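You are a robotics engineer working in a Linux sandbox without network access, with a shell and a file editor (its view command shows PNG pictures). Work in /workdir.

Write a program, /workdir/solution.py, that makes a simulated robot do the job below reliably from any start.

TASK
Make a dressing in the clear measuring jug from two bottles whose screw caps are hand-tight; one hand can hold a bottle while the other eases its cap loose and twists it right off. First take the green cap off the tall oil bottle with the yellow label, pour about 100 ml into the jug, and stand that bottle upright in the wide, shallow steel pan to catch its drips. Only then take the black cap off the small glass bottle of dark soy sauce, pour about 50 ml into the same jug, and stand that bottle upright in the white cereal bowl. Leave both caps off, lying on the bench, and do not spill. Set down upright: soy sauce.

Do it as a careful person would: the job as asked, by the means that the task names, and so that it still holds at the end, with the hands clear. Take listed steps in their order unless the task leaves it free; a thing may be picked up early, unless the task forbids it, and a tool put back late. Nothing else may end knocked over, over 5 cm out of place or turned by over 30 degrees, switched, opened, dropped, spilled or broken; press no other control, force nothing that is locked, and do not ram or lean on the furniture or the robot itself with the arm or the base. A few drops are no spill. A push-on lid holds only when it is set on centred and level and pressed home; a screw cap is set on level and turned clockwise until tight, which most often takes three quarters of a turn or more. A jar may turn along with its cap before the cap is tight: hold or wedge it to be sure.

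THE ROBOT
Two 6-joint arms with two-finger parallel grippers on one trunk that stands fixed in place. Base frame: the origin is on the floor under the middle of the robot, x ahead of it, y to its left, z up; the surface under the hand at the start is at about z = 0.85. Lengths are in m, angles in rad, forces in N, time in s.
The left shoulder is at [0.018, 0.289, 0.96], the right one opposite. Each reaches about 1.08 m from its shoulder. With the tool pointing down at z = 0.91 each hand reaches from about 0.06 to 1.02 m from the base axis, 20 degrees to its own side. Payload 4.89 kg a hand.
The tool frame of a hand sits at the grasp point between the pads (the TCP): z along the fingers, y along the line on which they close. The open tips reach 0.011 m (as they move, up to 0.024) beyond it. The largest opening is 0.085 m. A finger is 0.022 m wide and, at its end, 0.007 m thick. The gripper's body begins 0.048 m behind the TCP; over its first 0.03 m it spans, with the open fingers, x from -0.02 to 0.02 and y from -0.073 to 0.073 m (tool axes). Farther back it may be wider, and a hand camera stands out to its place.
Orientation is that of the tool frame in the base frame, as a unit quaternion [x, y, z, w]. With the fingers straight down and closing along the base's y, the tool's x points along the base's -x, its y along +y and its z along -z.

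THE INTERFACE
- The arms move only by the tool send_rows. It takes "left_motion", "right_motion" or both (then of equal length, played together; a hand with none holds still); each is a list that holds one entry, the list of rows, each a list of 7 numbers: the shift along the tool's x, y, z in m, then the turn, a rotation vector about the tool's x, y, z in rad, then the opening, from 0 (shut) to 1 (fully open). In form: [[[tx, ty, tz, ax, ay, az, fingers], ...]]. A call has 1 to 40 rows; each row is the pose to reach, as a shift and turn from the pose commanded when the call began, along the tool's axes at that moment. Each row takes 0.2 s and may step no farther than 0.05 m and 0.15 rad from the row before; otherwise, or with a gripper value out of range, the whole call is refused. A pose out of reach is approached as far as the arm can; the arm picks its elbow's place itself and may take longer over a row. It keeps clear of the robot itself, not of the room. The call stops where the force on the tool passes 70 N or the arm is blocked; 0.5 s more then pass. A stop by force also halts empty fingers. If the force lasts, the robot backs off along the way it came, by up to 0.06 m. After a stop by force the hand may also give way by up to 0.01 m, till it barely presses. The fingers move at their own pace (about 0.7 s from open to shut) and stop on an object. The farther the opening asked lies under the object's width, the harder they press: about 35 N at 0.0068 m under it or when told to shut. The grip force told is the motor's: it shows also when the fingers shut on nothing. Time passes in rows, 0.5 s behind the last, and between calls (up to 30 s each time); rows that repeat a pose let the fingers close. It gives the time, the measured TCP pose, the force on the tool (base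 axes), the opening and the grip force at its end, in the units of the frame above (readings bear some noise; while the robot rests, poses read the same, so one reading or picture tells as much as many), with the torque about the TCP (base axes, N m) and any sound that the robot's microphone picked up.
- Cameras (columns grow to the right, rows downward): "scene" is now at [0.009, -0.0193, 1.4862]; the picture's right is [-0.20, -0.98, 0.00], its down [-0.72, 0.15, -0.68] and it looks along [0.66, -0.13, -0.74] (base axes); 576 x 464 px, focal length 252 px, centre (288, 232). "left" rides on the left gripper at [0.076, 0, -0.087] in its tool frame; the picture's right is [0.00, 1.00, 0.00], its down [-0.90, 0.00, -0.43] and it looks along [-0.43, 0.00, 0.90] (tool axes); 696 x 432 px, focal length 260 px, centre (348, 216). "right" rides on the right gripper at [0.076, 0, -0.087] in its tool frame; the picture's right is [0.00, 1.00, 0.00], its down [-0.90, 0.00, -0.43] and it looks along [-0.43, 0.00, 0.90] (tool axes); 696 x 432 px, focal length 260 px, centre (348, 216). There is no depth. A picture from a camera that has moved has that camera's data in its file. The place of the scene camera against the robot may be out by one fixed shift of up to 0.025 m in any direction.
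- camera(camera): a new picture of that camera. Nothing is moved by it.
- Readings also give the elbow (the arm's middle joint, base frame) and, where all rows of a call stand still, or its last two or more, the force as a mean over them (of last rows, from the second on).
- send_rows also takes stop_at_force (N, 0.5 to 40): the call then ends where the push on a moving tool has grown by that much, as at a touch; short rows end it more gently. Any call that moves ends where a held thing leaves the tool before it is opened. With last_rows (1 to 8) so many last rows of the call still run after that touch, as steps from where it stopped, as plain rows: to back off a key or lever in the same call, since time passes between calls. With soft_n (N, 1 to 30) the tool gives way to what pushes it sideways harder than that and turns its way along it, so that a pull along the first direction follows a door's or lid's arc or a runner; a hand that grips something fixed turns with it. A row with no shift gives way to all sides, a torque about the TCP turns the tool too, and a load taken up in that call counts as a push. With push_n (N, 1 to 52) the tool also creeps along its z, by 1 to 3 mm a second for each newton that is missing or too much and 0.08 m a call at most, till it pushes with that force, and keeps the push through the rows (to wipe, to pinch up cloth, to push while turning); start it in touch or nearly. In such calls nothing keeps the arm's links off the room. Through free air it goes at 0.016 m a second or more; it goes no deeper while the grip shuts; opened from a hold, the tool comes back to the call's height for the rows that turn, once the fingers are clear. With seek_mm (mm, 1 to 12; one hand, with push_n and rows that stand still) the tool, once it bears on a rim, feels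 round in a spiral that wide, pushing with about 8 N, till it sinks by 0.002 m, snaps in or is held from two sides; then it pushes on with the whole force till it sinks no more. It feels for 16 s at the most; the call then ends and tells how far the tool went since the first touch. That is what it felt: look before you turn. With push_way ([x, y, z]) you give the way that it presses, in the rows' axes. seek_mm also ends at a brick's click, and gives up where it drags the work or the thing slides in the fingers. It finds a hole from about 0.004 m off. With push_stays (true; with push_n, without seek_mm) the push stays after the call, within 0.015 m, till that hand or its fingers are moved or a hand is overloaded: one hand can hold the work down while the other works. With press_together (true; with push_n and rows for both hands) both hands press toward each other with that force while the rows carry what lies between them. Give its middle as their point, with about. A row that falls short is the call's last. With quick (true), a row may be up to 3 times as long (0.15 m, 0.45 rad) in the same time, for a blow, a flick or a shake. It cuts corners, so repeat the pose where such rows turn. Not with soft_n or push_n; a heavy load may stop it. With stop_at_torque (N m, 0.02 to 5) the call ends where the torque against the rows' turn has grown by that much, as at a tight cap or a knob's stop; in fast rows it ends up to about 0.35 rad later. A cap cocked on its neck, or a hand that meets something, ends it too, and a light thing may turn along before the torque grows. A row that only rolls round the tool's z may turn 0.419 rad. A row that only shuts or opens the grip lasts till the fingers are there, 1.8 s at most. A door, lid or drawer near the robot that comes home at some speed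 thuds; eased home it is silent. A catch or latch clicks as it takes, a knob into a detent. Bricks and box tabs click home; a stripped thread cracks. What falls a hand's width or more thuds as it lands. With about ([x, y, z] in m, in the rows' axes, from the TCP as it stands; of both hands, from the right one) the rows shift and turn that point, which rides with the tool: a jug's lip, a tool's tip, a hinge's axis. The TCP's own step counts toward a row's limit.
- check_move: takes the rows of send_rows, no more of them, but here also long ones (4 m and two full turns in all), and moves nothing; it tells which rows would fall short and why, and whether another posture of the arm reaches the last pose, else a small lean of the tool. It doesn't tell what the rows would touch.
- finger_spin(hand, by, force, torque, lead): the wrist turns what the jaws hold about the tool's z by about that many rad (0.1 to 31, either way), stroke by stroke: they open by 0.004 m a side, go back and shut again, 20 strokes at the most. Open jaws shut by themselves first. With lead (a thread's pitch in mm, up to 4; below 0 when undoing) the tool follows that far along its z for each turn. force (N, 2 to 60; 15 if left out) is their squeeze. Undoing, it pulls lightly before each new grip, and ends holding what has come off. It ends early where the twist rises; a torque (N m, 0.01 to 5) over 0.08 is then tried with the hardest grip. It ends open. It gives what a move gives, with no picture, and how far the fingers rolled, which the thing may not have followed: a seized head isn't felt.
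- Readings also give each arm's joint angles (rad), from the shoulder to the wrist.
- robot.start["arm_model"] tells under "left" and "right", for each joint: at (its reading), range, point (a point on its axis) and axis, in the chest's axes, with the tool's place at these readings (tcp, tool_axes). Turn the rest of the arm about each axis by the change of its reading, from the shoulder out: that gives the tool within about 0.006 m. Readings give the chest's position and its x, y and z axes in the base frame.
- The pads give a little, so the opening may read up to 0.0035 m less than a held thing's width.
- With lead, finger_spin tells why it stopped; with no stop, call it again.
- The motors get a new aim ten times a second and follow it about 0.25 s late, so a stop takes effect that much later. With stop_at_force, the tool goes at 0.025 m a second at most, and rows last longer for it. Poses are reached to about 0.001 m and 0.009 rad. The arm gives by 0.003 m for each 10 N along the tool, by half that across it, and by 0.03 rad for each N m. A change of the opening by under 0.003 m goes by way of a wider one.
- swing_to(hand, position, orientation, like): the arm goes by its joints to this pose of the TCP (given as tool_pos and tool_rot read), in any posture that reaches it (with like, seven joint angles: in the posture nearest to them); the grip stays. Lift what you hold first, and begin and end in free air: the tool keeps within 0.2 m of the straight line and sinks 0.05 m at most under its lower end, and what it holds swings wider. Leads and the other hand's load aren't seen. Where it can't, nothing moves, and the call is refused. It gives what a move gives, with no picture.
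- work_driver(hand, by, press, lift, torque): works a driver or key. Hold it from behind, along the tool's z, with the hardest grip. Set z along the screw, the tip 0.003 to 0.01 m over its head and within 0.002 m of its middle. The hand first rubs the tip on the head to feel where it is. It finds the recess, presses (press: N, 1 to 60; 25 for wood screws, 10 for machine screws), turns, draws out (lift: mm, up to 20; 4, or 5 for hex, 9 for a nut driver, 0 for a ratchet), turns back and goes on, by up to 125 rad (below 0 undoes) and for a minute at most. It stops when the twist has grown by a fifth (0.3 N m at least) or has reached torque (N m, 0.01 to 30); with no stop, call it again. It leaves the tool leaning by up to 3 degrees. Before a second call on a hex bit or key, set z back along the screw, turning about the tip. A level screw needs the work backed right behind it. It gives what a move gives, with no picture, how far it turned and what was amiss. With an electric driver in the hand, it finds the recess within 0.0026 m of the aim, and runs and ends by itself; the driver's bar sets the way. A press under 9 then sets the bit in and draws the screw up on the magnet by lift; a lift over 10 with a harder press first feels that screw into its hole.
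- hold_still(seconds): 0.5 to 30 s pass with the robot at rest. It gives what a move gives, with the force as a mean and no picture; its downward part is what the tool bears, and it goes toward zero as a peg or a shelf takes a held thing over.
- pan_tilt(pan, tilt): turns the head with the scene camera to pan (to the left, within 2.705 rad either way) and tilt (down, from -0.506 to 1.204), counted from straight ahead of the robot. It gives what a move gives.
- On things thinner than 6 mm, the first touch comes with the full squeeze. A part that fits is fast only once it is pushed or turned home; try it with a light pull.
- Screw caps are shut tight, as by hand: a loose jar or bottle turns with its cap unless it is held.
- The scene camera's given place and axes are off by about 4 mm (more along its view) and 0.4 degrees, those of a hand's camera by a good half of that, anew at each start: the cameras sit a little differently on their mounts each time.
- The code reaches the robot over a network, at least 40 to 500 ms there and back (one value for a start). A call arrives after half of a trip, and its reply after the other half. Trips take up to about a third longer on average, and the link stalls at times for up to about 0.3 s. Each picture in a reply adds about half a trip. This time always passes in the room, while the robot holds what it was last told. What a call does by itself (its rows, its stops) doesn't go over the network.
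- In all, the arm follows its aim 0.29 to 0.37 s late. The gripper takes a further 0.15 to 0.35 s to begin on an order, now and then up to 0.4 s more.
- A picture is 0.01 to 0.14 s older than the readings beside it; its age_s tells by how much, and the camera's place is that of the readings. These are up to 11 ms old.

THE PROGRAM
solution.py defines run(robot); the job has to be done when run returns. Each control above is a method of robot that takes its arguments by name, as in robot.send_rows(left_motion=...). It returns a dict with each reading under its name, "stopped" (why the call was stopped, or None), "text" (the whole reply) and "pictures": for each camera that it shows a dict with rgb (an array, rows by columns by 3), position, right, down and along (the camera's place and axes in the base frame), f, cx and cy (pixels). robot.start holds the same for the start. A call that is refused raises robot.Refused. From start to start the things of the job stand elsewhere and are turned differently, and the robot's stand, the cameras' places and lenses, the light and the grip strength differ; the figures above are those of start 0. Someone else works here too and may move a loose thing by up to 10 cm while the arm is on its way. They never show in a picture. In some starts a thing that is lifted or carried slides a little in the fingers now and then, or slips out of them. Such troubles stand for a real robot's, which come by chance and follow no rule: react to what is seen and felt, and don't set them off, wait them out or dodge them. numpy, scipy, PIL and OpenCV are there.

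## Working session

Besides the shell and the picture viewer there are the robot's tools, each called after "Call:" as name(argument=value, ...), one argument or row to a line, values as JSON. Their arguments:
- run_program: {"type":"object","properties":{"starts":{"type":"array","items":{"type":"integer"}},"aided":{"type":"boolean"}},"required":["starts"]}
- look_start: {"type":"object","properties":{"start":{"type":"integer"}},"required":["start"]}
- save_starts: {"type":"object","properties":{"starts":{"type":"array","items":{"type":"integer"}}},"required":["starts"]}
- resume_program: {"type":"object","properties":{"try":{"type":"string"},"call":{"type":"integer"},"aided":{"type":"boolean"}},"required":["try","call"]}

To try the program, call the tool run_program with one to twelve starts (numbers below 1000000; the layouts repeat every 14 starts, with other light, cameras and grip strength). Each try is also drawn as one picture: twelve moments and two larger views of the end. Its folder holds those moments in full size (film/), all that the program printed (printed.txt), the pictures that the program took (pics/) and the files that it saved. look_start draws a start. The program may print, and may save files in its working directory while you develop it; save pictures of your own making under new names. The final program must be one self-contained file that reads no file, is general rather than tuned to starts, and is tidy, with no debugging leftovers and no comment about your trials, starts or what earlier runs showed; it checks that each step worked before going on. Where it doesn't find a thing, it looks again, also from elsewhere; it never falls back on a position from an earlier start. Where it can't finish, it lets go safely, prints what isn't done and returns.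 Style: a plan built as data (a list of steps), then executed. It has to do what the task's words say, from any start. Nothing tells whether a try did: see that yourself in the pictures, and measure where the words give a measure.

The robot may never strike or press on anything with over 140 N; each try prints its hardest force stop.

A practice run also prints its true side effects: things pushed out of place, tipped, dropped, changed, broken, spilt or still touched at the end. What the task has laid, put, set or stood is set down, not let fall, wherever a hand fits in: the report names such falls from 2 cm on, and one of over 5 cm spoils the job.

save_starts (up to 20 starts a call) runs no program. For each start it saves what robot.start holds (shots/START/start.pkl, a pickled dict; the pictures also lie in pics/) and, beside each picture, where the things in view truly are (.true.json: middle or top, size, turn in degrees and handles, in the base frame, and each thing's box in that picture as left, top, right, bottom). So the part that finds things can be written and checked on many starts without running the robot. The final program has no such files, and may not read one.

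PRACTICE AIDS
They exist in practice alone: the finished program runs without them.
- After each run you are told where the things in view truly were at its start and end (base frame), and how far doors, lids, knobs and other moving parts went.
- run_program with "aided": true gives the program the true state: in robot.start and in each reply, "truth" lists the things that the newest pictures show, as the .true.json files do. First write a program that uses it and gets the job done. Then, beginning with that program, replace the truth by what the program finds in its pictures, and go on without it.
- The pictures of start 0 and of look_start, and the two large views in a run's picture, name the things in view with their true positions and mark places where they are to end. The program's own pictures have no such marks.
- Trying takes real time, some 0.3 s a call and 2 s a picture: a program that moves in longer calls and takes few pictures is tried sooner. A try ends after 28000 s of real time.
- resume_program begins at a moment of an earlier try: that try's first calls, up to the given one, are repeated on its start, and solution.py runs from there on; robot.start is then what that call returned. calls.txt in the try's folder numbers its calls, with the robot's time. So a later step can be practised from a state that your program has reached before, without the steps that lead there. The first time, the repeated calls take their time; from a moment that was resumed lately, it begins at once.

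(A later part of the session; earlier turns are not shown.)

```bash
cd /workdir; ls runs; cat runs/009_start0/log.txt | cut -c1-220; wc -l src/*.py dev/debug.py
```

```text
002_start0
003_start0
004_start0
005_start0
006_start0
007_start0
008_start0
008_start1
008_start2
008_start3
008_start4
008_start5
008_start6
009_start0
   0.0 #0 STEP find the things
   0.0 #0    route right [ 0.36 -0.27  1.32] 2 top 1.32 room 0.169 0.1s
   2.1 #2    text: taken
   2.1 #2    route left [0.33 0.2  1.32] 2 top 1.32 room 0.170 0.0s
   5.0 #4    text: taken
   5.0 #4    route left [0.5  0.53 1.33] 2 top 1.33 room 0.169 0.0s
   9.1 #6    text: taken
   9.1 #6    route right [ 0.46 -0.04  1.32] 2 top 1.32 room 0.171 0.0s
  12.7 #8    text: taken
  12.7 #8    route right [ 0.62 -0.3   1.3 ] 2 top 1.32 room 0.173 0.0s
  16.2 #10    text: taken
  16.2 #10    route left [0.7  0.22 1.3 ] 2 top 1.33 room 0.167 0.0s
  20.2 #12    text: taken
  20.2 #12    locate oil 6 [ 0.57  -0.085] 0.52 err [1.  1.5] 3.1s
  20.2 #12    locate bowl 6 [ 0.643 -0.259] 0.66 err [1. 2.] 2.5s
  20.2 #12    locate soy 6 [0.554 0.144] 0.53 err [1.  3.5] 5.0s
  20.2 #12    locate pan 6 [0.777 0.047] 0.52 err [-3.  2.] 3.8s
  20.2 #12    locate jug 6 [ 0.469 -0.244] 0.44 err [0.5 3.6] 2.4s
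  20.2 #12    flats 89 err 3
  20.2 #12    handle 277 err 0
  41.1 #13 STEP steady the oil bottle
  41.1 #13    route right [ 0.636 -0.047  1.24 ] 2 top 1.30 room 0.106 0.0s
  44.0 #15    text: taken
  44.0 #15    locate oil 1 [ 0.568 -0.086] 0.55 err [-0.5  1. ] 0.5s
  44.0 #15    flats 87 err 1
  44.0 #15    spot [ 0.57 -0.07] -40 room 0.053
  44.0 #15    route right [ 0.568 -0.086  1.175] 2 top 1.24 room 0.032 0.0s
  58.7 #18    fingers right 0 0.0359 33.7 [0.2, -0.6, 1.0]
  60.2 #19    route right [ 0.57 -0.07  1.15] 2 top 1.15 room 0.066 0.0s
  67.7 #22    stop send_rows right [0.5701, -0.0705, 1.1296] [-0.5, 0.1, -9.3] 0.0359 stopped in row 13 (right hand): the force on the tool changed by as much as was asked; the commanded pose now  
  69.2 #23    fingers right 0.073 0.0731 0.0 [0.4, -0.4, -0.4]
  70.7 #24    route right [ 0.57 -0.07  1.19] 2 top 1.19 room 0.035 0.4s
  73.9 #26    text: taken
  73.9 #26    locate oil 1 [ 0.57  -0.072] 0.58 err [ 1. -2.] 0.5s
  73.9 #26    route right [ 0.57 -0.07  1.19] 2 top 1.19 room 0.042 0.1s
  82.0 #29    text: taken
  82.0 #29    locate oil 1 [ 0.567 -0.068] 0.56 err [-2.  2.] 0.4s
  82.0 #29    flats 49 err 0
  82.0 #29    route right [ 0.568 -0.07   1.175] 2 top 1.19 room 0.029 0.2s
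  94.4 #33    fingers right 0 0.0366 35.1 [1.1, 0.6, 0.3]
  94.4 #33 STEP hold the oil bottle
  94.4 #33    route left [ 0.505 -0.014  0.974] 5 top 1.33 room 0.032 0.1s
 107.3 #38    fingers left 0 0.076 34.7 [0.2, 0.9, 0.1]
 107.3 #38 STEP take the green cap off
 131.2 #39    stop finger_spin right [0.5689, -0.071, 1.1384] [-0.2, -0.1, -0.4] 0.0366 it has come off its thread and is still held -6.807
 133.0 #40    route right [ 0.365 -0.075  0.91 ] 5 top 1.18 room 0.016 2.7s
 151.8 #44    stop send_rows right [0.3646, -0.0748, 0.8731] [1.2, 0.0, -0.1] 0.0366 stopped in row 12 (right hand): the force on the tool changed by as much as was asked; the commanded pose now  
 153.3 #45    fingers right 0.073 0.0735 0.0 [-0.3, 0.4, -0.5]
 154.8 #46 STEP pour 100 ml of oil
 154.8 #46    route right [ 0.535 -0.206  1.145] 5 top 1.15 room 0.039 0.1s
 158.7 #48    inhand left oil [18.  0. -0.] tilt 0
 158.7 #48    text: taken
 158.7 #48    locate jug 1 [ 0.468 -0.244] 0.55 err [-0.5  3.6] 0.3s
 161.0 #49    route right [ 0.42 -0.4   1.28] 2 top 1.28 room 0.104 0.1s
 165.6 #50    route left [ 0.569 -0.068  1.01 ] 2 top 1.01 room 0.066 0.0s
 167.3 #51    route right [ 0.534 -0.206  1.145] 2 top 1.28 room 0.076 0.1s
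 170.2 #53    inhand left oil [18.  1. -0.] tilt 0
 170.2 #53    text: taken
 170.2 #53    locate jug 1 [ 0.468 -0.244] 0.55 err [-0.5  3.6] 0.3s
 170.2 #53    route right [ 0.42 -0.4   1.28] 2 top 1.28 room 0.099 0.0s
 175.2 #54    route left [ 0.569 -0.068  1.01 ] 2 top 1.01 room 0.066 0.0s
 212.1 #57    dose 62.00 30s 8.70 -> 0.0
 217.6 #59    dose 63.50 4s 8.72 -> 0.1
 223.2 #61    dose 65.00 4s 8.75 -> 0.2
 228.7 #63    dose 66.50 4s 8.82 -> 0.1
 234.2 #65    dose 68.00 4s 8.82 -> 0.1
 239.7 #67    dose 69.50 4s 8.70 -> 0.4
 245.3 #69    dose 70.25 4s 8.71 -> 0.3
 250.8 #71    dose 71.00 4s 8.72 -> 0.2
 256.3 #73    dose 71.75 4s 8.77 -> 0.1
 261.9 #75    dose 73.25 4s 8.64 -> 0.8
 267.4 #77    dose 74.00 4s 8.74 -> 0.2
 272.9 #79    dose 74.75 4s 8.77 -> 0.1
 278.5 #81    dose 76.25 4s 8.88 -> 0.1
 284.0 #83    dose 77.75 4s 8.72 -> 0.3
 289.6 #85    dose 78.50 4s 8.53 -> 7.2
 295.1 #87    dose 78.88 4s 8.57 -> 11.5
 300.6 #89    dose 79.25 4s 8.40 -> 41.0
 306.1 #91    dose 79.62 4s 8.29 -> 54.5
 311.7 #93    dose 80.00 4s 8.19 -> 67.0
 317.2 #95    dose 80.38 4s 8.14 -> 76.4
 322.7 #97    dose 80.75 4s 8.04 -> 85.8
 328.3 #99    dose 80.38 4s 7.84 -> 94.5
 333.8 #101    dose 79.62 4s 7.74 -> 100.4
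 366.3 #103    dose 62.00 30s 7.76 -> 105.9
 371.2 #104 STEP stand the oil bottle in the pan
 371.2 #104    dish 20 room 0.030
 371.2 #104    route left [0.777 0.047 1.056] 5 top 1.06 room 0.028 0.1s
 376.9 #105    route right [ 0.777 -0.155  1.192] 2 top 1.28 room 0.072 0.0s
 380.8 #107    inhand left oil [13.  0.  0.] tilt 0
 380.8 #107    text: taken
 380.8 #107    locate pan 1 [0.777 0.041] 0.65 err [-3. -4.] 0.9s
 388.2 #110    stop send_rows left [0.7774, 0.0412, 0.9779] [-1.0, -0.3, -4.5] 0.0757 stopped in row 10 (left hand): the force on the tool changed by as much as was asked; the commanded pose now l 
 389.5 #111    fingers left 0.085 0.0852 0.1 [-0.1, 0.3, -0.3]
 391.8 #112    route left [0.56 0.42 1.33] 5 top 1.33 room 0.028 0.2s
 397.0 #113 STEP steady the soy sauce bottle
 397.0 #113    route right [0.62  0.106 1.176] 2 top 1.19 room 0.076 0.0s
 401.9 #115    text: taken
 401.9 #115    locate soy 1 [0.554 0.14 ] 0.90 err [ 0.5 -0.5] 1.0s
 401.9 #115    spot [0.554 0.14 ] -20 room 0.053
 401.9 #115    route right [0.554 0.14  1.1  ] 2 top 1.18 room 0.047 0.0s
 408.0 #117    text: taken
 408.0 #117    locate soy 1 [0.555 0.139] 0.61 err [ 2.  -1.5] 0.7s
 408.0 #117    route right [0.554 0.14  1.1  ] 5 top 1.10 room 0.047 0.3s
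 417.2 #120    text: taken
 417.2 #120    locate soy 1 [0.55  0.142] 0.62 err [-3.   1.5] 0.6s
 417.2 #120    route right [0.553 0.14  1.085] 2 top 1.10 room 0.034 0.2s
 428.2 #123    fingers right 0 0.0274 34.8 [-0.5, 0.1, 0.4]
 428.2 #123 STEP hold the soy sauce bottle
 428.2 #123    route left [0.474 0.168 0.953] 5 top 1.33 room 0.032 0.1s
 440.7 #128    fingers left 0 0.0439 34.3 [0.6, 0.0, 1.0]
 440.7 #128 STEP take the black cap off
 464.1 #129    stop finger_spin right [0.5525, 0.1397, 1.0491] [-0.1, 0.3, -0.2] 0.0274 it has come off its thread and is still held -6.807
 465.8 #130    route right [0.54 0.   0.91] 5 top 1.09 room 0.019 0.9s
 482.3 #134    stop send_rows right [0.5398, 0.0011, 0.8738] [0.7, 0.2, -0.3] 0.0274 stopped in row 13 (right hand): the force on the tool changed by as much as was asked; the commanded pose now  
 483.8 #135    fingers right 0.064 0.0642 0.1 [0.1, -0.4, 0.2]
 485.3 #136 STEP pour 50 ml of soy sauce
 485.3 #136    route right [ 0.534 -0.206  1.145] 2 top 1.15 room 0.049 0.0s
 488.5 #138    inhand left soy [ 6. -0. -0.] tilt 0
 488.5 #138    text: taken
 488.5 #138    locate jug 1 [ 0.468 -0.244] 0.47 err [-0.5  3.6] 0.3s
 490.9 #139    route right [ 0.42 -0.4   1.28] 2 top 1.28 room 0.142 0.0s
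 495.7 #140    route left [ 0.625 -0.186  1.028] 2 top 1.03 room 0.018 0.0s
 500.4 #141    route right [ 0.534 -0.206  1.145] 2 top 1.28 room 0.067 0.0s
 503.3 #143    inhand left soy [ 6. -0.  0.] tilt 0
 503.3 #143    text: taken
 503.3 #143    locate jug 1 [ 0.468 -0.244] 0.46 err [-0.5  3.6] 0.3s
 503.3 #143    route right [ 0.42 -0.4   1.28] 2 top 1.28 room 0.088 0.0s
 508.4 #144    route left [ 0.625 -0.186  1.028] 2 top 1.03 room 0.021 0.0s
 545.5 #147    dose 66.00 30s 1.77 -> 0.0
 551.0 #149    dose 68.50 4s 1.75 -> 0.3
 556.5 #151    dose 70.00 4s 1.84 -> 0.1
 562.0 #153    dose 71.50 4s 1.87 -> 0.1
 567.6 #155    dose 73.00 4s 1.72 -> 0.5
 573.1 #157    dose 74.50 4s 1.79 -> 0.3
 578.6 #159    dose 76.00 4s 1.85 -> 0.1
 584.2 #161    dose 77.50 4s 1.69 -> 0.9
 589.7 #163    dose 79.00 4s 1.77 -> 0.5
 595.2 #165    dose 80.50 4s 1.96 -> 0.1
 600.8 #167    dose 82.00 4s 1.90 -> 0.1
 606.3 #169    dose 83.50 4s 1.90 -> 0.1
 611.8 #171    dose 85.00 4s 1.86 -> 0.2
 617.4 #173    dose 86.50 4s 1.92 -> 0.2
 622.9 #175    dose 88.00 4s 1.87 -> 0.2
 628.4 #177    dose 89.50 4s 1.58 -> 9.6
 634.0 #179    dose 90.25 4s 1.63 -> 18.1
 639.5 #181    dose 91.00 4s 1.42 -> 31.0
 645.0 #183    dose 91.75 4s 1.56 -> 32.9
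 650.5 #185    dose 92.50 4s 1.38 -> 39.2
 656.1 #187    dose 92.88 4s 1.37 -> 42.1
 661.6 #189    dose 92.88 4s 1.23 -> 45.4
 667.1 #191    dose 92.50 4s 1.27 -> 46.0
 672.7 #193    dose 92.50 4s 1.21 -> 47.3
 678.2 #195    dose 92.12 4s 1.25 -> 47.6
 683.8 #197    dose 92.12 4s 1.45 -> 45.6
 689.3 #199    dose 92.88 4s 1.34 -> 45.5
 694.9 #201    dose 93.25 4s 1.35 -> 47.0
 700.5 #203    dose 93.25 4s 1.26 -> 47.9
 706.0 #205    dose 93.25 4s 1.22 -> 48.7
 739.3 #207    dose 66.00 30s 1.30 -> 47.1
 744.5 #208 STEP stand the soy sauce bottle in the bowl
 744.5 #208    dish -70 room 0.023
 744.5 #208    route left [ 0.643 -0.259  1.046] 2 top 1.05 room 0.025 0.0s
 746.4 #209    route right [ 0.527 -0.326  1.132] 2 top 1.28 room 0.086 0.0s
 748.9 #211    inhand left soy [ 6. -0.  4.] tilt 0
 748.9 #211    text: taken
 748.9 #211    locate bowl 1 [ 0.643 -0.259] 0.71 err [1. 2.] 0.4s
 756.5 #214    stop send_rows left [0.6427, -0.259, 0.9451] [0.1, -0.3, 1.0] 0.0439 stopped in row 12 (left hand): the force on the tool changed by as much as was asked; the commanded pose now l 
 758.0 #215    fingers left 0.085 0.0847 0.0 [-0.7, -0.7, -0.5]
 760.3 #216    route left [0.56 0.42 1.33] 2 top 1.33 room 0.045 0.2s
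 765.8 #217 END
   28 src/a_head.py
  147 src/b_body.py
  153 src/c_vision.py
   50 src/d_clutter.py
  244 src/e_scene.py
   93 src/f_rig.py
   54 src/g_dose.py
  284 src/h_job.py
   72 dev/debug.py
 1125 total
```

```bash
cd /workdir; cat src/a_head.py src/b_body.py src/c_vision.py
```

```text
"""Make a dressing: uncap two bottles, dose each into the jug by weight, stand them in their dishes.

The right hand works from above: it looks, shifts a bottle by its cap and unscrews it.
The left hand grips the bottle from the side, pours and sets it down.
"""
import itertools
import math
from dataclasses import dataclass

import cv2
import numpy as np
from scipy import ndimage
from scipy.spatial.transform import Rotation

BENCH = 0.85
UP = np.array([0.0, 0.0, 1.0])
WORK_AREA = ((0.16, 1.10), (-0.62, 0.56))
FULL_GAP = 0.085


class Failed(Exception):
    """A step cannot be finished."""


class Slipped(Exception):
    """What a hand held has left it."""


# ---------------------------------------------------------------- poses and the robot's body

SHOULDER = np.array([0.06, 0.42, 0.96])
UPPER_ARM, FOREARM, SIDE_OFFSET, WRIST, HAND = 0.425, 0.392, 0.134, 0.1, 0.242
JOINT_LOW = np.array([-2.85, -1.55, 0.25, -1.05, -2.75, -2.95])
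JOINT_HIGH = np.array([2.85, 1.85, 2.7, 4.65, 2.75, 2.95])
MIRROR = np.diag([1.0, -1.0, 1.0])
CAMERA_AT = np.array([0.076, 0.0, -0.087])


def turn(axis, angle):
    return Rotation.from_rotvec(np.asarray(axis, float) * angle).as_matrix()


def heading(angle):
    return np.array([math.cos(angle), math.sin(angle), 0.0])


def bearing(vector):
    return math.atan2(vector[1], vector[0])


def at(place, height):
    """The point at a height over the bench."""
    return np.array([place[0], place[1], BENCH + height])


def pose(position, axes):
    matrix = np.eye(4)
    matrix[:3, :3], matrix[:3, 3] = axes, position
    return matrix


def shifted(matrix, by):
    return pose(matrix[:3, 3] + by, matrix[:3, :3])


def backed(matrix, by):
    return shifted(matrix, -by * matrix[:3, 2])


def from_side(yaw, dip=0.0):
    """Tool axes with the fingers along the heading, dipped, and the camera on top."""
    return turn(UP, yaw) @ turn([0, 1, 0], dip) @ np.array([[0, 0, 1.0], [0, -1, 0], [1, 0, 0]])


def from_above(yaw, lean=0.0):
    """Tool axes with the fingers down, leaning toward the heading, and the camera behind."""
    return turn(UP, yaw) @ turn([0, 1, 0], -lean) @ np.diag([-1.0, 1.0, -1.0])


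def blend(start, end, shares):
    """Poses at the given shares of the straight way from one pose to another."""
    shift = end[:3, 3] - start[:3, 3]
    spin = Rotation.from_matrix(end[:3, :3] @ start[:3, :3].T).as_rotvec()
    return [pose(start[:3, 3] + shift * k, turn(spin, k) @ start[:3, :3]) for k in shares]


def along(corners, step, angle_step, eased=False):
    """Poses from the first corner (left out) to the last; eased, they slow down at each corner."""
    poses = []
    for start, end in zip(corners, corners[1:]):
        angle = Rotation.from_matrix(end[:3, :3] @ start[:3, :3].T).magnitude()
        steps = max(np.linalg.norm(end[:3, 3] - start[:3, 3]) / step, angle / angle_step)
        if steps > 1e-4:
            count = math.ceil(steps + (2 if eased else 0))
            speeds = np.minimum(np.minimum(np.arange(count), np.arange(count)[::-1]) + 1, 3 if eased else 1)
            poses += blend(start, end, np.cumsum(speeds) / speeds.sum())
    return poses or [corners[-1]]


def hand_balls(gap):
    """Balls (x, y, z, radius) that cover the hand, in tool axes."""
    balls = [(0, 0, z, 0.041) for z in np.arange(-0.265, -0.11, 0.025)]
    balls += [(0, 0, -0.09, 0.033), (0.078, 0, -0.088, 0.022), (0.05, 0, -0.105, 0.012)]
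    for side in (1, -1):
        balls += [(0, side * (gap / 2 + 0.003), z, 0.012) for z in (0.006, -0.015)]
        balls += [(0, side * (gap / 2 + 0.013), -0.04, 0.02), (0, side * 0.052, -0.072, 0.022),
                  (0, side * 0.018, -0.068, 0.022)]
    return np.array(balls)


def placed(poses, balls):
    """Balls given in tool axes, at each of the poses."""
    centres = np.einsum("nij,kj->nki", poses[:, :3, :3], balls[:, :3]) + poses[:, None, :3, 3]
    return np.dstack([centres, np.broadcast_to(balls[:, 3], centres.shape[:2])])


def posture(hand, poses, gap=FULL_GAP, wrist=None):
    """For each pose: the six joint angles (NaN if out of reach) and balls that cover the arm.

    The right wrist keeps its first posture; the left is turned over so as to clear the bench.
    """
    poses = np.asarray(poses).reshape(-1, 4, 4)
    wrist = wrist or (-1 if hand == "left" else 1)
    flip = np.eye(3) if hand == "left" else MIRROR
    axes, tcp = flip @ poses[:, :3, :3] @ flip, poses[:, :3, 3] @ flip
    dot = lambda a, b: (a * b).sum(axis=-1)
    x, z = axes[:, :, 0], axes[:, :, 2]
    last = tcp - HAND * z - SHOULDER
    with np.errstate(invalid="ignore", divide="ignore"):
        pan = np.arctan2(last[:, 1], last[:, 0]) + np.arcsin(SIDE_OFFSET / np.hypot(last[:, 0], last[:, 1]))
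        out = np.stack([np.cos(pan), np.sin(pan), 0 * pan], axis=1)
        left = np.cross(UP, out)
        bend = wrist * np.arccos(-dot(z, left))
        link = -np.cross(left, z) / np.sin(bend)[:, None]
        middle = last - WRIST * link
        far, high = dot(middle, out), middle[:, 2]
        elbow = np.arccos((far ** 2 + high ** 2 - UPPER_ARM ** 2 - FOREARM ** 2) / (2 * UPPER_ARM * FOREARM))
        lift = np.arctan2(far, high) - np.arctan2(FOREARM * np.sin(elbow), UPPER_ARM + FOREARM * np.cos(elbow))
        nod = (lift + elbow - np.arctan2(-link[:, 2], dot(link, out)) + 1.15) % (2 * np.pi) - 1.15
        roll = np.arctan2(dot(np.cross(link, x), z), -dot(link, x))
    joints = np.stack([-pan, lift, elbow, nod, bend, roll], axis=1)
    joints[~((joints > JOINT_LOW) & (joints < JOINT_HIGH)).all(axis=1) | (abs(bend) < 0.35)] = np.nan
    knee = UPPER_ARM * (np.sin(lift)[:, None] * out + np.cos(lift)[:, None] * UP)
    first = middle + SIDE_OFFSET * left
    chain = [(0.3 * knee - SIDE_OFFSET * left, knee - SIDE_OFFSET * left, 0.062, 6), (knee, first, 0.054, 11),
             (first + 0.02 * left, middle, 0.048, 5), (middle - 0.02 * link, last, 0.044, 4)]
    arm = [np.c_[(a + (b - a) * k + SHOULDER) @ flip, np.full(len(a), radius)]
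           for a, b, radius, count in chain for k in np.linspace(0, 1, count)]
    return joints, np.hstack([np.nan_to_num(np.stack(arm, axis=1)), placed(poses, hand_balls(gap))])


def trunk_balls():
    """The mast and the two shoulder columns."""
    mast = [(-0.03, 0.0, z, 0.06) for z in np.arange(0.8, 1.6, 0.06)]
    columns = [(SHOULDER[0], side * SHOULDER[1], z, 0.075) for side in (1, -1) for z in (0.84, 0.9, 0.96)]
    return np.array(mast + columns)


def ball_gap(balls, others):
    """For each set of balls, its least distance to the other balls."""
    apart = np.linalg.norm(balls[:, :, None, :3] - others[:, :3], axis=-1)
    return (apart - balls[:, :, None, 3] - others[:, 3]).min(axis=(1, 2))


def post_gap(balls, posts):
    """For each set of balls, its least distance to upright posts (x, y, radius, top)."""
    if not len(posts):
        return np.full(len(balls), np.inf)
    posts = np.asarray(posts)
    beside = np.hypot(balls[..., :1] - posts[:, 0], balls[..., 1:2] - posts[:, 1]) - posts[:, 2]
    above = balls[..., 2:3] - posts[:, 3]
    apart = np.hypot(np.maximum(beside, 0), np.maximum(above, 0)) + np.minimum(np.maximum(beside, above), 0)
    return (apart - balls[..., 3:]).min(axis=(1, 2))


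# ---------------------------------------------------------------- vision

# What a thing looks like: (cue, radius, height over its foot, weight). An "edge" is a level
# circle seen as an outline, any other cue a level disc of that colour.
LOOKS = {
    "oil": [("green", 0.016, 0.274, 0.35), ("edge", 0.018, 0.274, 0.15), ("edge", 0.018, 0.254, 0.1),
            ("amber", 0.028, 0.16, 0.25), ("edge", 0.041, 0.182, 0.15)],
    "soy": [("dark", 0.012, 0.184, 0.2), ("dark", 0.012, 0.166, 0.1), ("edge", 0.0135, 0.184, 0.3),
            ("edge", 0.0135, 0.164, 0.2), ("edge", 0.022, 0.085, 0.15), ("edge", 0.022, 0.012, 0.15),
            ("dark", 0.014, 0.04, 0.1), ("dark", 0.05, 0.15, -0.2)],
    "jug": [("edge", 0.043, 0.0, 0.55), ("edge", 0.058, 0.145, 0.45), ("dark", 0.05, 0.14, -0.2)],
    "pan": [("edge", 0.09, 0.047, 0.45), ("edge", 0.086, 0.022, 0.3), ("edge", 0.07, 0.003, 0.25),
            ("plain", 0.06, 0.01, 0.15), ("dark", 0.06, 0.01, -0.3), ("white", 0.06, 0.03, -0.15)],
    "bowl": [("edge", 0.076, 0.066, 0.6), ("edge", 0.036, 0.01, 0.2), ("white", 0.065, 0.06, 0.2)],
}


def ramp(values, low, high):
    return np.clip((values - low) / (high - low), 0, 1).astype(np.float32)


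class View:
    """A picture with its camera, its colour cues and the pixels that the robot does not hide."""

    def __init__(self, picture, hidden_by=()):
        self.eye = np.array(picture["position"], float)
        self.axes = np.array([picture["right"], picture["down"], picture["along"]], float)
        self.focal = picture["f"]
        self.centre = np.array([picture["cx"], picture["cy"]]) - 0.5
        rgb = cv2.GaussianBlur(np.asarray(picture["rgb"], np.float32), (0, 0), 0.7)
        rows, cols = np.indices(rgb.shape[:2])
        u, v = abs(cols - self.centre[0]) / self.focal, (rows - self.centre[1]) / self.focal
        own_fingers = (v > 0.12) & (u > 0.3) & ((u < 0.68) | (v > 0.32)) | (v > 0.6)
        self.clear = (~own_fingers).astype(np.float32)
        for *point, radius in hidden_by:
            depth = self.axes[2] @ (point - self.eye)
            if depth > radius:
                size = self.focal * radius * np.linalg.norm(point - self.eye) / depth ** 2
                cv2.circle(self.clear, tuple(map(int, self.project(point))), int(size), 0, -1)
        steel = np.median(rgb[~own_fingers], axis=0)
        self.rgb = rgb * (128 / steel).astype(np.float32)
        red, green, blue = self.rgb.transpose(2, 0, 1)
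        top, low = self.rgb.max(axis=2), self.rgb.min(axis=2)
        self.cues = {
            "green": ramp((green - np.maximum(red, blue)) / (green + 15), 0.12, 0.3),
            "amber": ramp((red - blue) / (red + 15), 0.08, 0.22),
            "dark": 1 - ramp(top, 60, 95),
            "white": ramp(low, 135, 170),
            "plain": 1 - ramp((top - low) / (top + 15), 0.1, 0.2),
        }
        slope = np.hypot(cv2.Sobel(green, -1, 1, 0), cv2.Sobel(green, -1, 0, 1)) / 8
        self.slope = slope
        self.grain = float(np.percentile(slope[~own_fingers], 35)) * 2 + 0.6

    def project(self, points):
        local = (np.asarray(points) - self.eye) @ self.axes.T
        return self.centre + self.focal * local[..., :2] / np.maximum(local[..., 2:], 1e-3)

    def level(self, image, xs, ys, z):
        """The image laid on the level plane at z; rows run along x and columns along y."""
        plane = np.array([[0, xs[1] - xs[0], xs[0]], [ys[1] - ys[0], 0, ys[0]], [0, 0, z]])
        plane[:, 2] -= self.eye
        lens = np.array([[self.focal, 0, self.centre[0]], [0, self.focal, self.centre[1]], [0, 0, 1]])
        return cv2.warpPerspective(image, lens @ self.axes @ plane, (len(ys), len(xs)),
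                                   flags=cv2.INTER_LINEAR | cv2.WARP_INVERSE_MAP)

    def edges(self, xs, ys, z):
        """Edge direction on a level plane as (cos, sin) of twice its normal, scaled by its strength."""
        step = xs[1] - xs[0]
        pixel = np.linalg.norm([xs.mean(), ys.mean(), z] - self.eye) / self.focal
        flat = cv2.GaussianBlur(self.level(self.rgb, xs, ys, z), (0, 0), 0.6)
        gx, gy = (cv2.Sobel(flat, -1, *order) * np.float32(pixel / step / 8) for order in ((0, 1), (1, 0)))
        xx, yy, xy = (gx * gx).mean(axis=2), (gy * gy).mean(axis=2), (gx * gy).mean(axis=2)
        total = xx + yy + self.grain ** 2
        return (xx - yy) / total, 2 * xy / total


def match(views, looks, xs, ys, foot):
    """How well a thing that stands at each place of the grid explains the views."""
    step = xs[1] - xs[0]
    score = np.zeros((len(xs), len(ys)), np.float32)
    for cue, radius, height, weight in looks:
        reach = int(radius / step) + 4
        dx, dy = np.mgrid[-reach:reach + 1, -reach:reach + 1] * step
        off, angle = np.hypot(dx, dy) - radius, 2 * np.arctan2(dy, dx)
        shape = np.exp(-0.5 * (off / max(0.6 * step, 0.0008)) ** 2) if cue == "edge" else ramp(-off, -step, step)
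        shape = shape / shape.sum()
        kernels = [shape * np.cos(angle), shape * np.sin(angle)] if cue == "edge" else [shape]
        seen, found = 0, [0] * len(kernels)
        for view in views:
            clear = cv2.erode(view.level(view.clear, xs, ys, foot + height), np.ones((5, 5)))
            layers = view.edges(xs, ys, foot + height) if cue == "edge" else [
                view.level(view.cues[cue], xs, ys, foot + height)]
            seen = seen + clear
            found = [total + layer * clear for total, layer in zip(found, layers)]
        spread = lambda image, kernel: cv2.filter2D(image, -1, kernel, borderType=cv2.BORDER_CONSTANT)
        score += weight * sum(map(spread, found, kernels)) / (spread(seen, shape) + 0.12 * len(views))
    return score


def locate(views, name, near=None, within=0.13, foot=BENCH, avoid=()):
    """The best place for a thing, and its score: over the whole bench or near a given place."""
    looks = LOOKS[name]
    border = max(radius for _, radius, _, _ in looks) + 0.01
    box = WORK_AREA if near is None else [(c - within, c + within) for c in near]
    for step in (0.002, 0.0005 if border < 0.065 else 0.001):
        xs, ys = (np.arange(low - border, high + border, step) for low, high in box)
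        score = match(views, looks, xs, ys, foot)
        allowed = (abs(xs - np.mean(box[0])) <= np.ptp(box[0]) / 2)[:, None] & (
            abs(ys - np.mean(box[1])) <= np.ptp(box[1]) / 2)
        for (x, y), radius in avoid:
            allowed &= np.hypot(xs[:, None] - x, ys - y) > radius
        smooth = np.where(allowed, cv2.GaussianBlur(score, (0, 0), 0.001 / step), -1)
        i, j = np.unravel_index(smooth.argmax(), smooth.shape)
        place = np.array([xs[i], ys[j]])
        box = [(c - 0.005, c + 0.005) for c in place]
    return place, float(smooth[i, j])


def best_turn(views, place, outlines, span):
    """The turn about the vertical, within span, that lays level outlines (height, points) on edges."""
    turns = np.radians(np.arange(0, span, 1.0))
    xs, ys = (np.arange(c - 0.12, c + 0.12, 0.001) for c in place)
    score = np.zeros(len(turns))
    for height, outline in outlines:
        points = np.exp(1j * turns)[:, None] * outline
        normal = 2 * np.angle(1j * np.gradient(points, axis=1))
        index = [(points.real + 0.12) / 0.001, (points.imag + 0.12) / 0.001]
        for view in views:
            clear = cv2.erode(view.level(view.clear, xs, ys, BENCH + height), np.ones((5, 5)))
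            cos, sin = (ndimage.map_coordinates(layer * clear, index, order=1)
                        for layer in view.edges(xs, ys, BENCH + height))
            score += (cos * np.cos(normal) + sin * np.sin(normal)).mean(axis=1)
    return float(turns[ndimage.gaussian_filter1d(score, 2.5, mode="wrap").argmax()])


def flats_turn(views, place):
    """The direction in which a flat side of the rounded-square oil bottle faces."""
    a = np.linspace(0, 2 * np.pi, 120)
    square = np.exp(1j * a) / (abs(np.cos(a)) ** 3.5 + abs(np.sin(a)) ** 3.5) ** (1 / 3.5)
    return best_turn(views, place, [(0.182, 0.038 * square), (0.132, 0.0395 * square), (0.056, 0.0395 * square)], 90)


def handle_turn(views, place):
    """The direction of the jug's handle, from its bar and the spout that lies opposite."""
    t = np.linspace(0, 1, 20)
    outlines = []
    for sign in (1, -1):
        outlines.append((0.135, 0.062 + 0.034 * t + 0.009j * sign))
        outlines.append((0.145, -0.074 + 0.03 * t + 1j * sign * (0.006 + 0.034 * t)))
    return best_turn(views, place, outlines, 360)
```

```bash
cd /workdir; cat src/d_clutter.py src/e_scene.py
```

```text
def bare_steel(view):
    """The pixels that lie in wide, smooth, grey stretches: the bare bench."""
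    smooth = (view.slope < 1.6 * view.grain) & (view.cues["dark"] < 0.9) & (view.cues["plain"] > 0.05)
    smooth = cv2.morphologyEx(smooth.astype(np.uint8), cv2.MORPH_CLOSE, np.ones((2, 2)))
    smooth = cv2.morphologyEx(smooth, cv2.MORPH_OPEN, np.ones((5, 5)))
    _, labels, stats, _ = cv2.connectedComponentsWithStats(smooth, connectivity=4)
    wide = stats[:, cv2.CC_STAT_AREA] > 4000
    wide[0] = False
    return cv2.dilate(wide[labels].astype(np.float32), np.ones((5, 5)))


def blob(radius):
    return np.hypot(*np.mgrid[-radius:radius + 1, -radius:radius + 1]) < radius + 0.5


class Clutter:
    """The other things on the bench: the space through which no view sees bare steel."""

    STEP, BORDER = 0.01, 12

    def __init__(self, views):
        self.xs, self.ys = np.arange(0.26, 1.1, self.STEP), np.arange(-0.7, 0.75, self.STEP)
        masks = [bare_steel(view) for view in views]
        layers = []
        for z in BENCH + np.arange(0.0, 0.32, self.STEP):
            clear = np.array([view.level(view.clear, self.xs, self.ys, z) > 0.99 for view in views])
            bare = np.array([view.level(mask, self.xs, self.ys, z) > 0.5 for view, mask in zip(views, masks)])
            layers.append((clear.sum(axis=0) >= 2) & ~(clear & bare).any(axis=0))
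        self.solid = np.array(layers)
        self.distance = None

    def leave_out(self, place, radius):
        """Clear the space round a thing that is known by name."""
        self.solid &= np.hypot(self.xs[:, None] - place[0], self.ys - place[1]) > radius
        self.distance = None

    def gap(self, balls):
        """For each set of balls, its least distance to the clutter."""
        if self.distance is None:
            standing = True
            for k, layer in enumerate(self.solid):
                self.solid[k] = ndimage.binary_opening(layer, blob(1 if k < 8 else 3)) & standing
                standing = ndimage.binary_dilation(self.solid[k])
            free = np.pad(~self.solid, ((0, self.BORDER), (self.BORDER, 0), (0, 0)), constant_values=True)
            self.distance = (ndimage.distance_transform_edt(free) - 0.5) * self.STEP
        x, y, z = np.moveaxis((balls[..., :3] - [self.xs[0], self.ys[0], BENCH]) / self.STEP, -1, 0)
        distance = ndimage.map_coordinates(self.distance, [z, x + self.BORDER, y], order=1, mode="nearest")
        return (distance - balls[..., 3]).min(axis=1)


# ---------------------------------------------------------------- the things and the room between them


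@dataclass(frozen=True)
class Bottle:
    name: str
    title: str
    square: bool
    width: float
    profile: tuple      # (height, radius) of balls that cover it
    mouth: float        # height of the open mouth
    mouth_radius: float
    cap_top: float
    cap_width: float
    grip_height: float
    dip: float          # how far the holding hand points down
    density: float      # g per ml
    ml_per_degree: float
    ease: float         # ml a second that run out with 1 ml standing over the lip
    first_tilt: float   # degrees; nothing runs out yet, even of a fuller bottle

    @property
    def cap(self):
        return self.name + " cap"


OIL = Bottle("oil", "oil bottle", True, 0.078,
             ((0.04, 0.048), (0.075, 0.048), (0.11, 0.048), (0.145, 0.048), (0.175, 0.046), (0.21, 0.034),
              (0.238, 0.021), (0.262, 0.018)),
             0.273, 0.013, 0.276, 0.037, 0.118, math.radians(4), 0.92, 45.0, 0.009, 62.0)
SOY = Bottle("soy", "soy sauce bottle", False, 0.046,
             ((0.022, 0.025), (0.045, 0.025), (0.068, 0.025), (0.09, 0.024), (0.115, 0.019), (0.137, 0.014),
              (0.155, 0.014), (0.173, 0.014)),
             0.183, 0.01, 0.186, 0.028, 0.085, math.radians(12), 1.15, 9.0, 0.1, 66.0)

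# Upright posts (radius, height) that cover each thing where it stands.
POSTS = {
    "oil": ((0.046, 0.2), (0.034, 0.232), (0.021, 0.282)),
    "soy": ((0.024, 0.118), (0.015, 0.19)),
    "jug": ((0.062, 0.146),),
    "pan": ((0.094, 0.049),),
    "bowl": ((0.077, 0.068),),
    "oil cap": ((0.02, 0.025),),
    "soy cap": ((0.016, 0.025),),
}
FLOORS = {"pan": 0.004, "bowl": 0.008}
JUG_RIM = 0.145
ROOMY = 0.03
HOVER = 0.06


def bottle_balls(bottle, foot, tool):
    """Balls that cover a bottle standing at foot, in the axes of a tool pose."""
    rim = 0.54 * bottle.width - 0.01
    balls = [(0, 0, height, radius) for height, radius in bottle.profile]
    balls = np.array(balls + [(*(rim * heading(a))[:2], 0.01, 0.012) for a in np.arange(8) * np.pi / 4])
    balls[:, :3] = (balls[:, :3] + foot - tool[:3, 3]) @ tool[:3, :3]
    return balls


def side_grip(bottle, place, yaw, floor=0.0):
    return pose(at(place, floor + bottle.grip_height), from_side(yaw, bottle.dip))


class Scene:
    """Where things stand, and how much room the arms have among them."""

    def __init__(self):
        self.places = {}
        self.turns = {}
        self.clutter = None

    def put(self, name, place):
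        self.places[name] = np.array(place[:2])
        if self.clutter:
            self.clutter.leave_out(place, POSTS[name][0][0] + (0.055 if name == "jug" else 0.03))

    def posts(self, ignore=()):
        posts = [(*place, radius, BENCH + height) for name, place in self.places.items() if name not in ignore
                 for radius, height in POSTS[name]]
        if "jug" in self.places:
            handle = heading(self.turns["jug"])[:2]
            posts += [(*(self.places["jug"] + reach * handle), radius, BENCH + JUG_RIM)
                      for reach, radius in ((0.08, 0.022), (-0.052, 0.026))]
        return posts

    def room(self, hand, poses, gap=FULL_GAP, load=None, ignore=(), others=None, wrist=None):
        """For each pose, the least distance of the arm and its load from all else; -1 if out of reach."""
        poses = np.asarray(poses).reshape(-1, 4, 4)
        joints, balls = posture(hand, poses, gap, wrist)
        room = (balls[..., 2] - balls[..., 3]).min(axis=1) - BENCH
        room = np.minimum(room, ball_gap(balls[:, 12:], trunk_balls()))
        if load is not None:
            balls = np.hstack([balls, placed(poses, load)])
        room = np.minimum(room, post_gap(balls, self.posts(ignore)))
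        if self.clutter:
            room = np.minimum(room, self.clutter.gap(balls))
        if others is not None:
            room = np.minimum(room, ball_gap(balls, others))
        return np.where(np.isnan(joints[:, 0]), -1.0, room)

    def route(self, hand, start, goal, **limits):
        """Corner poses of a short, low way that keeps its distance from everything."""
        enough = min(ROOMY, *self.room(hand, [start, goal], **limits)) - 0.003
        halfway = blend(start, goal, [0.5])[0]
        ways = [(0.0, [start, goal])]
        low, offsets = min(start[2, 3], goal[2, 3]), (0, -0.08, 0.08, -0.16, 0.16)
        turned = pose(halfway[:3, 3], turn(UP, np.pi) @ halfway[:3, :3])
        for rise, dx, dy in itertools.product(np.arange(0, 0.41, 0.04), offsets, offsets):
            lifted = lambda p: shifted(p, UP * max(0, low + rise - p[2, 3]))
            for extra, middle in ((0, halfway), (0.3, turned))[:2 if hand == "right" else 1]:
                corners = [start, lifted(start), lifted(shifted(middle, [dx, dy, 0])), lifted(goal), goal]
                ways.append((0.01 + 2 * rise + math.hypot(dx, dy) + extra, corners))
        best = (0.004, None)
        for _, corners in sorted(ways, key=lambda way: way[0]):
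            if self.room(hand, corners[1:-1] or [goal], **limits).min() < min(enough, best[0]):
                continue
            poses = along(corners, step=0.025, angle_step=0.12)
            if not abs(np.diff(posture(hand, [start] + poses, wrist=limits.get("wrist"))[0], axis=0)).max() < 0.6:
                continue
            room = self.room(hand, poses, **limits).min()
            if room >= enough:
                return corners
            best = max(best, (room, corners), key=lambda found: found[0])
        if best[1] is None:
            raise Failed(f"the {hand} hand has no clear way")
        return best[1]

    def side_room(self, bottle, grips, ignore):
        """The room of the left hand that comes to, or leaves, each of the side grips."""
        grips = np.array(grips)
        clear = grips.copy()
        clear[:, :3, 3] -= 0.09 * grips[:, :3, 2]
        room = np.full(len(grips), np.inf)
        for poses, rise in ((grips, 0), (clear, 0), (clear, 0.07), (clear, 0.15), (grips, 0.1)):
            poses = poses.copy()
            poses[:, 2, 3] += rise
            fit = room > 0
            if fit.any():
                room[fit] = np.minimum(room[fit], self.room("left", poses[fit], ignore=ignore))
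        return room

    def work_spot(self, bottle, stay_bonus=0.012):
        """The place and heading at which the left hand can hold the bottle under the right."""
        here = self.places[bottle.name]
        yaws = np.radians(np.arange(-100, 31, 10))
        own = self.turns[bottle.name] + np.arange(-2, 2) * np.pi / 2 if bottle.square else yaws
        options = [(here, yaw) for yaw in own]
        options += [(np.array([x, y]), yaw) for x in np.arange(0.36, 0.67, 0.03)
                    for y in np.arange(-0.22, 0.3, 0.03) for yaw in yaws]
        places = np.array([place for place, _ in options])
        grips = np.array([side_grip(bottle, place, yaw) for place, yaw in options])
        load = bottle_balls(bottle, at(here, 0), grips[0])
        room = self.side_room(bottle, grips, [bottle.name])
        room = np.minimum(room, post_gap(placed(grips, load), self.posts([bottle.name])))
        over = [pose(at(place, bottle.cap_top + HOVER + 0.015), from_above(yaw + np.pi / 2)) for place, yaw in options]
        room = np.minimum(room, self.room("right", over, ignore=[bottle.name]))
        moved = np.linalg.norm(places - here, axis=1)
        merit = np.minimum(room, 0.045) - 0.04 * moved + stay_bonus * (moved == 0)
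        best = int(merit.argmax())
        if room[best] < 0.008:
            raise Failed(f"there is no room to hold the {bottle.title}")
        return *options[best], room[best]

    def dish_grip(self, bottle, dish):
        """The side grip with which the bottle stands in the dish and the hand gets away."""
        yaws = np.radians(np.arange(-120, 51, 5))
        grips = [side_grip(bottle, self.places[dish], yaw, FLOORS[dish]) for yaw in yaws]
        room = self.side_room(bottle, grips, [bottle.name, dish])
        natural = bearing(self.places[dish] - SHOULDER[:2])
        best = int((np.minimum(room, 0.05) - 0.01 * abs(yaws - natural)).argmax())
        if room[best] < 0.002:
            raise Failed(f"the hand cannot reach into the {dish}")
        return grips[best], room[best]

    def cap_spot(self, near, yaw, others):
        """The pose in which the right hand lays a cap on a free part of the bench."""
        front = min(0.34, *(place[0] for place in self.places.values()))
        spots = np.array(list(itertools.product(np.arange(front, 0.66, 0.025), np.arange(-0.45, 0.3, 0.025))))
        poses = np.array([pose(at(spot, 0.06), from_above(yaw)) for spot in spots])
        room = self.room("right", poses, 0.06, others=others)
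        from_things = np.min([np.linalg.norm(spots - place, axis=1) - POSTS[name][0][0]
                              for name, place in self.places.items()], axis=0)
        merit = np.minimum(room, 0.04) + 0.3 * np.minimum(from_things, 0.11) - 0.05 * np.linalg.norm(spots - near, axis=1)
        return poses[merit.argmax()]

    def viewpoints(self, point, start, others):
        """Poses from which the right camera sees a point from above, the best first."""
        poses, merits = [], []
        for yaw, slant, far in itertools.product(np.radians(np.arange(-90, 151, 30)), (0.0, 0.25, 0.5, 0.75),
                                                 (0.28, 0.36, 0.46, 0.58)):
            sight = math.sin(slant) * heading(yaw) - math.cos(slant) * UP
            axes = from_above(yaw, max(0.0, slant - 0.15))
            poses.append(pose(point - far * sight - axes @ CAMERA_AT, axes))
            ray = point - np.linspace(0.02, far, 14)[:, None] * sight
            ray = np.c_[ray, np.zeros(len(ray))][None]
            unhidden = min(ball_gap(ray, others)[0], 0.07)
            merits.append(4 * unhidden - 0.5 * far - 0.1 * slant - 0.02 * abs(yaw - 0.5)
                          - 0.1 * np.linalg.norm(poses[-1][:3, 3] - start[:3, 3]))
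        poses = np.array(poses)
        fit = (self.room("right", poses, others=others) > 0.045) & (poses[:, 2, 3] > BENCH + 0.22)
        return poses[fit][np.argsort(-np.array(merits)[fit])]

    def pouring(self, bottle, load, foot, axis):
        """A function from tilt in degrees to the tool pose that keeps the bottle's lip over the jug.

        foot and axis give the bottle in tool axes.
        """
        tilts = np.arange(0.0, 116.0, 5.0)
        lifts = np.arange(0.03, 0.24, 0.01)
        first = np.flatnonzero(tilts >= bottle.first_tilt)[0]
        aside = 0.012 + (0.1 + bottle.width) * np.clip(1 - tilts / (bottle.first_tilt - 10), 0, 1)
        best = (-np.inf, None)
        for yaw, side in itertools.product(np.radians(np.arange(-80, 11, 10)), (1, -1)):
            level = from_side(yaw, bottle.dip)
            lean = np.cross(level @ axis, UP)
            level = turn(lean, 1) @ level
            toward = side * heading(yaw - np.pi / 2)
            lip = foot + bottle.mouth * axis + bottle.mouth_radius * (toward @ level)

            def tool(tilt, lift, level=level, toward=toward, lip=lip):
                axes = turn(np.cross(UP, toward), math.radians(tilt)) @ level
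                point = at(self.places["jug"], JUG_RIM + lift) - np.interp(tilt, tilts, aside) * toward
                return pose(point - axes @ lip, axes)

            poses = np.repeat([[tool(tilt, 0)] for tilt in tilts], len(lifts), axis=1)
            poses[..., 2, 3] += lifts
            poses = poses.reshape(-1, 4, 4)
            held = placed(poses, load)
            room = np.minimum(self.room("left", poses, bottle.width, load, [bottle.name]),
                              (held[..., 2] - held[..., 3]).min(axis=1) - BENCH - 0.01)
            fits = (room > 0.018).reshape(len(tilts), -1)
            if not fits.any(axis=1).all():
                continue
            needed = np.maximum.accumulate(lifts[fits.argmax(axis=1)][::-1])[::-1]
            merit = -needed[first + 2:].mean() - 0.3 * needed[first] - 0.01 * abs(yaw + 0.6) - 0.02 * (side < 0)
            if merit > best[0]:
                best = (merit, lambda tilt, tool=tool, needed=needed: tool(tilt, np.interp(tilt, tilts, needed)))
                self.note = (round(math.degrees(yaw)), side, needed[[0, first, first + 2, first + 4]].round(2))
        if best[1] is None:
            raise Failed("there is no room to pour")
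        return best[1]
```

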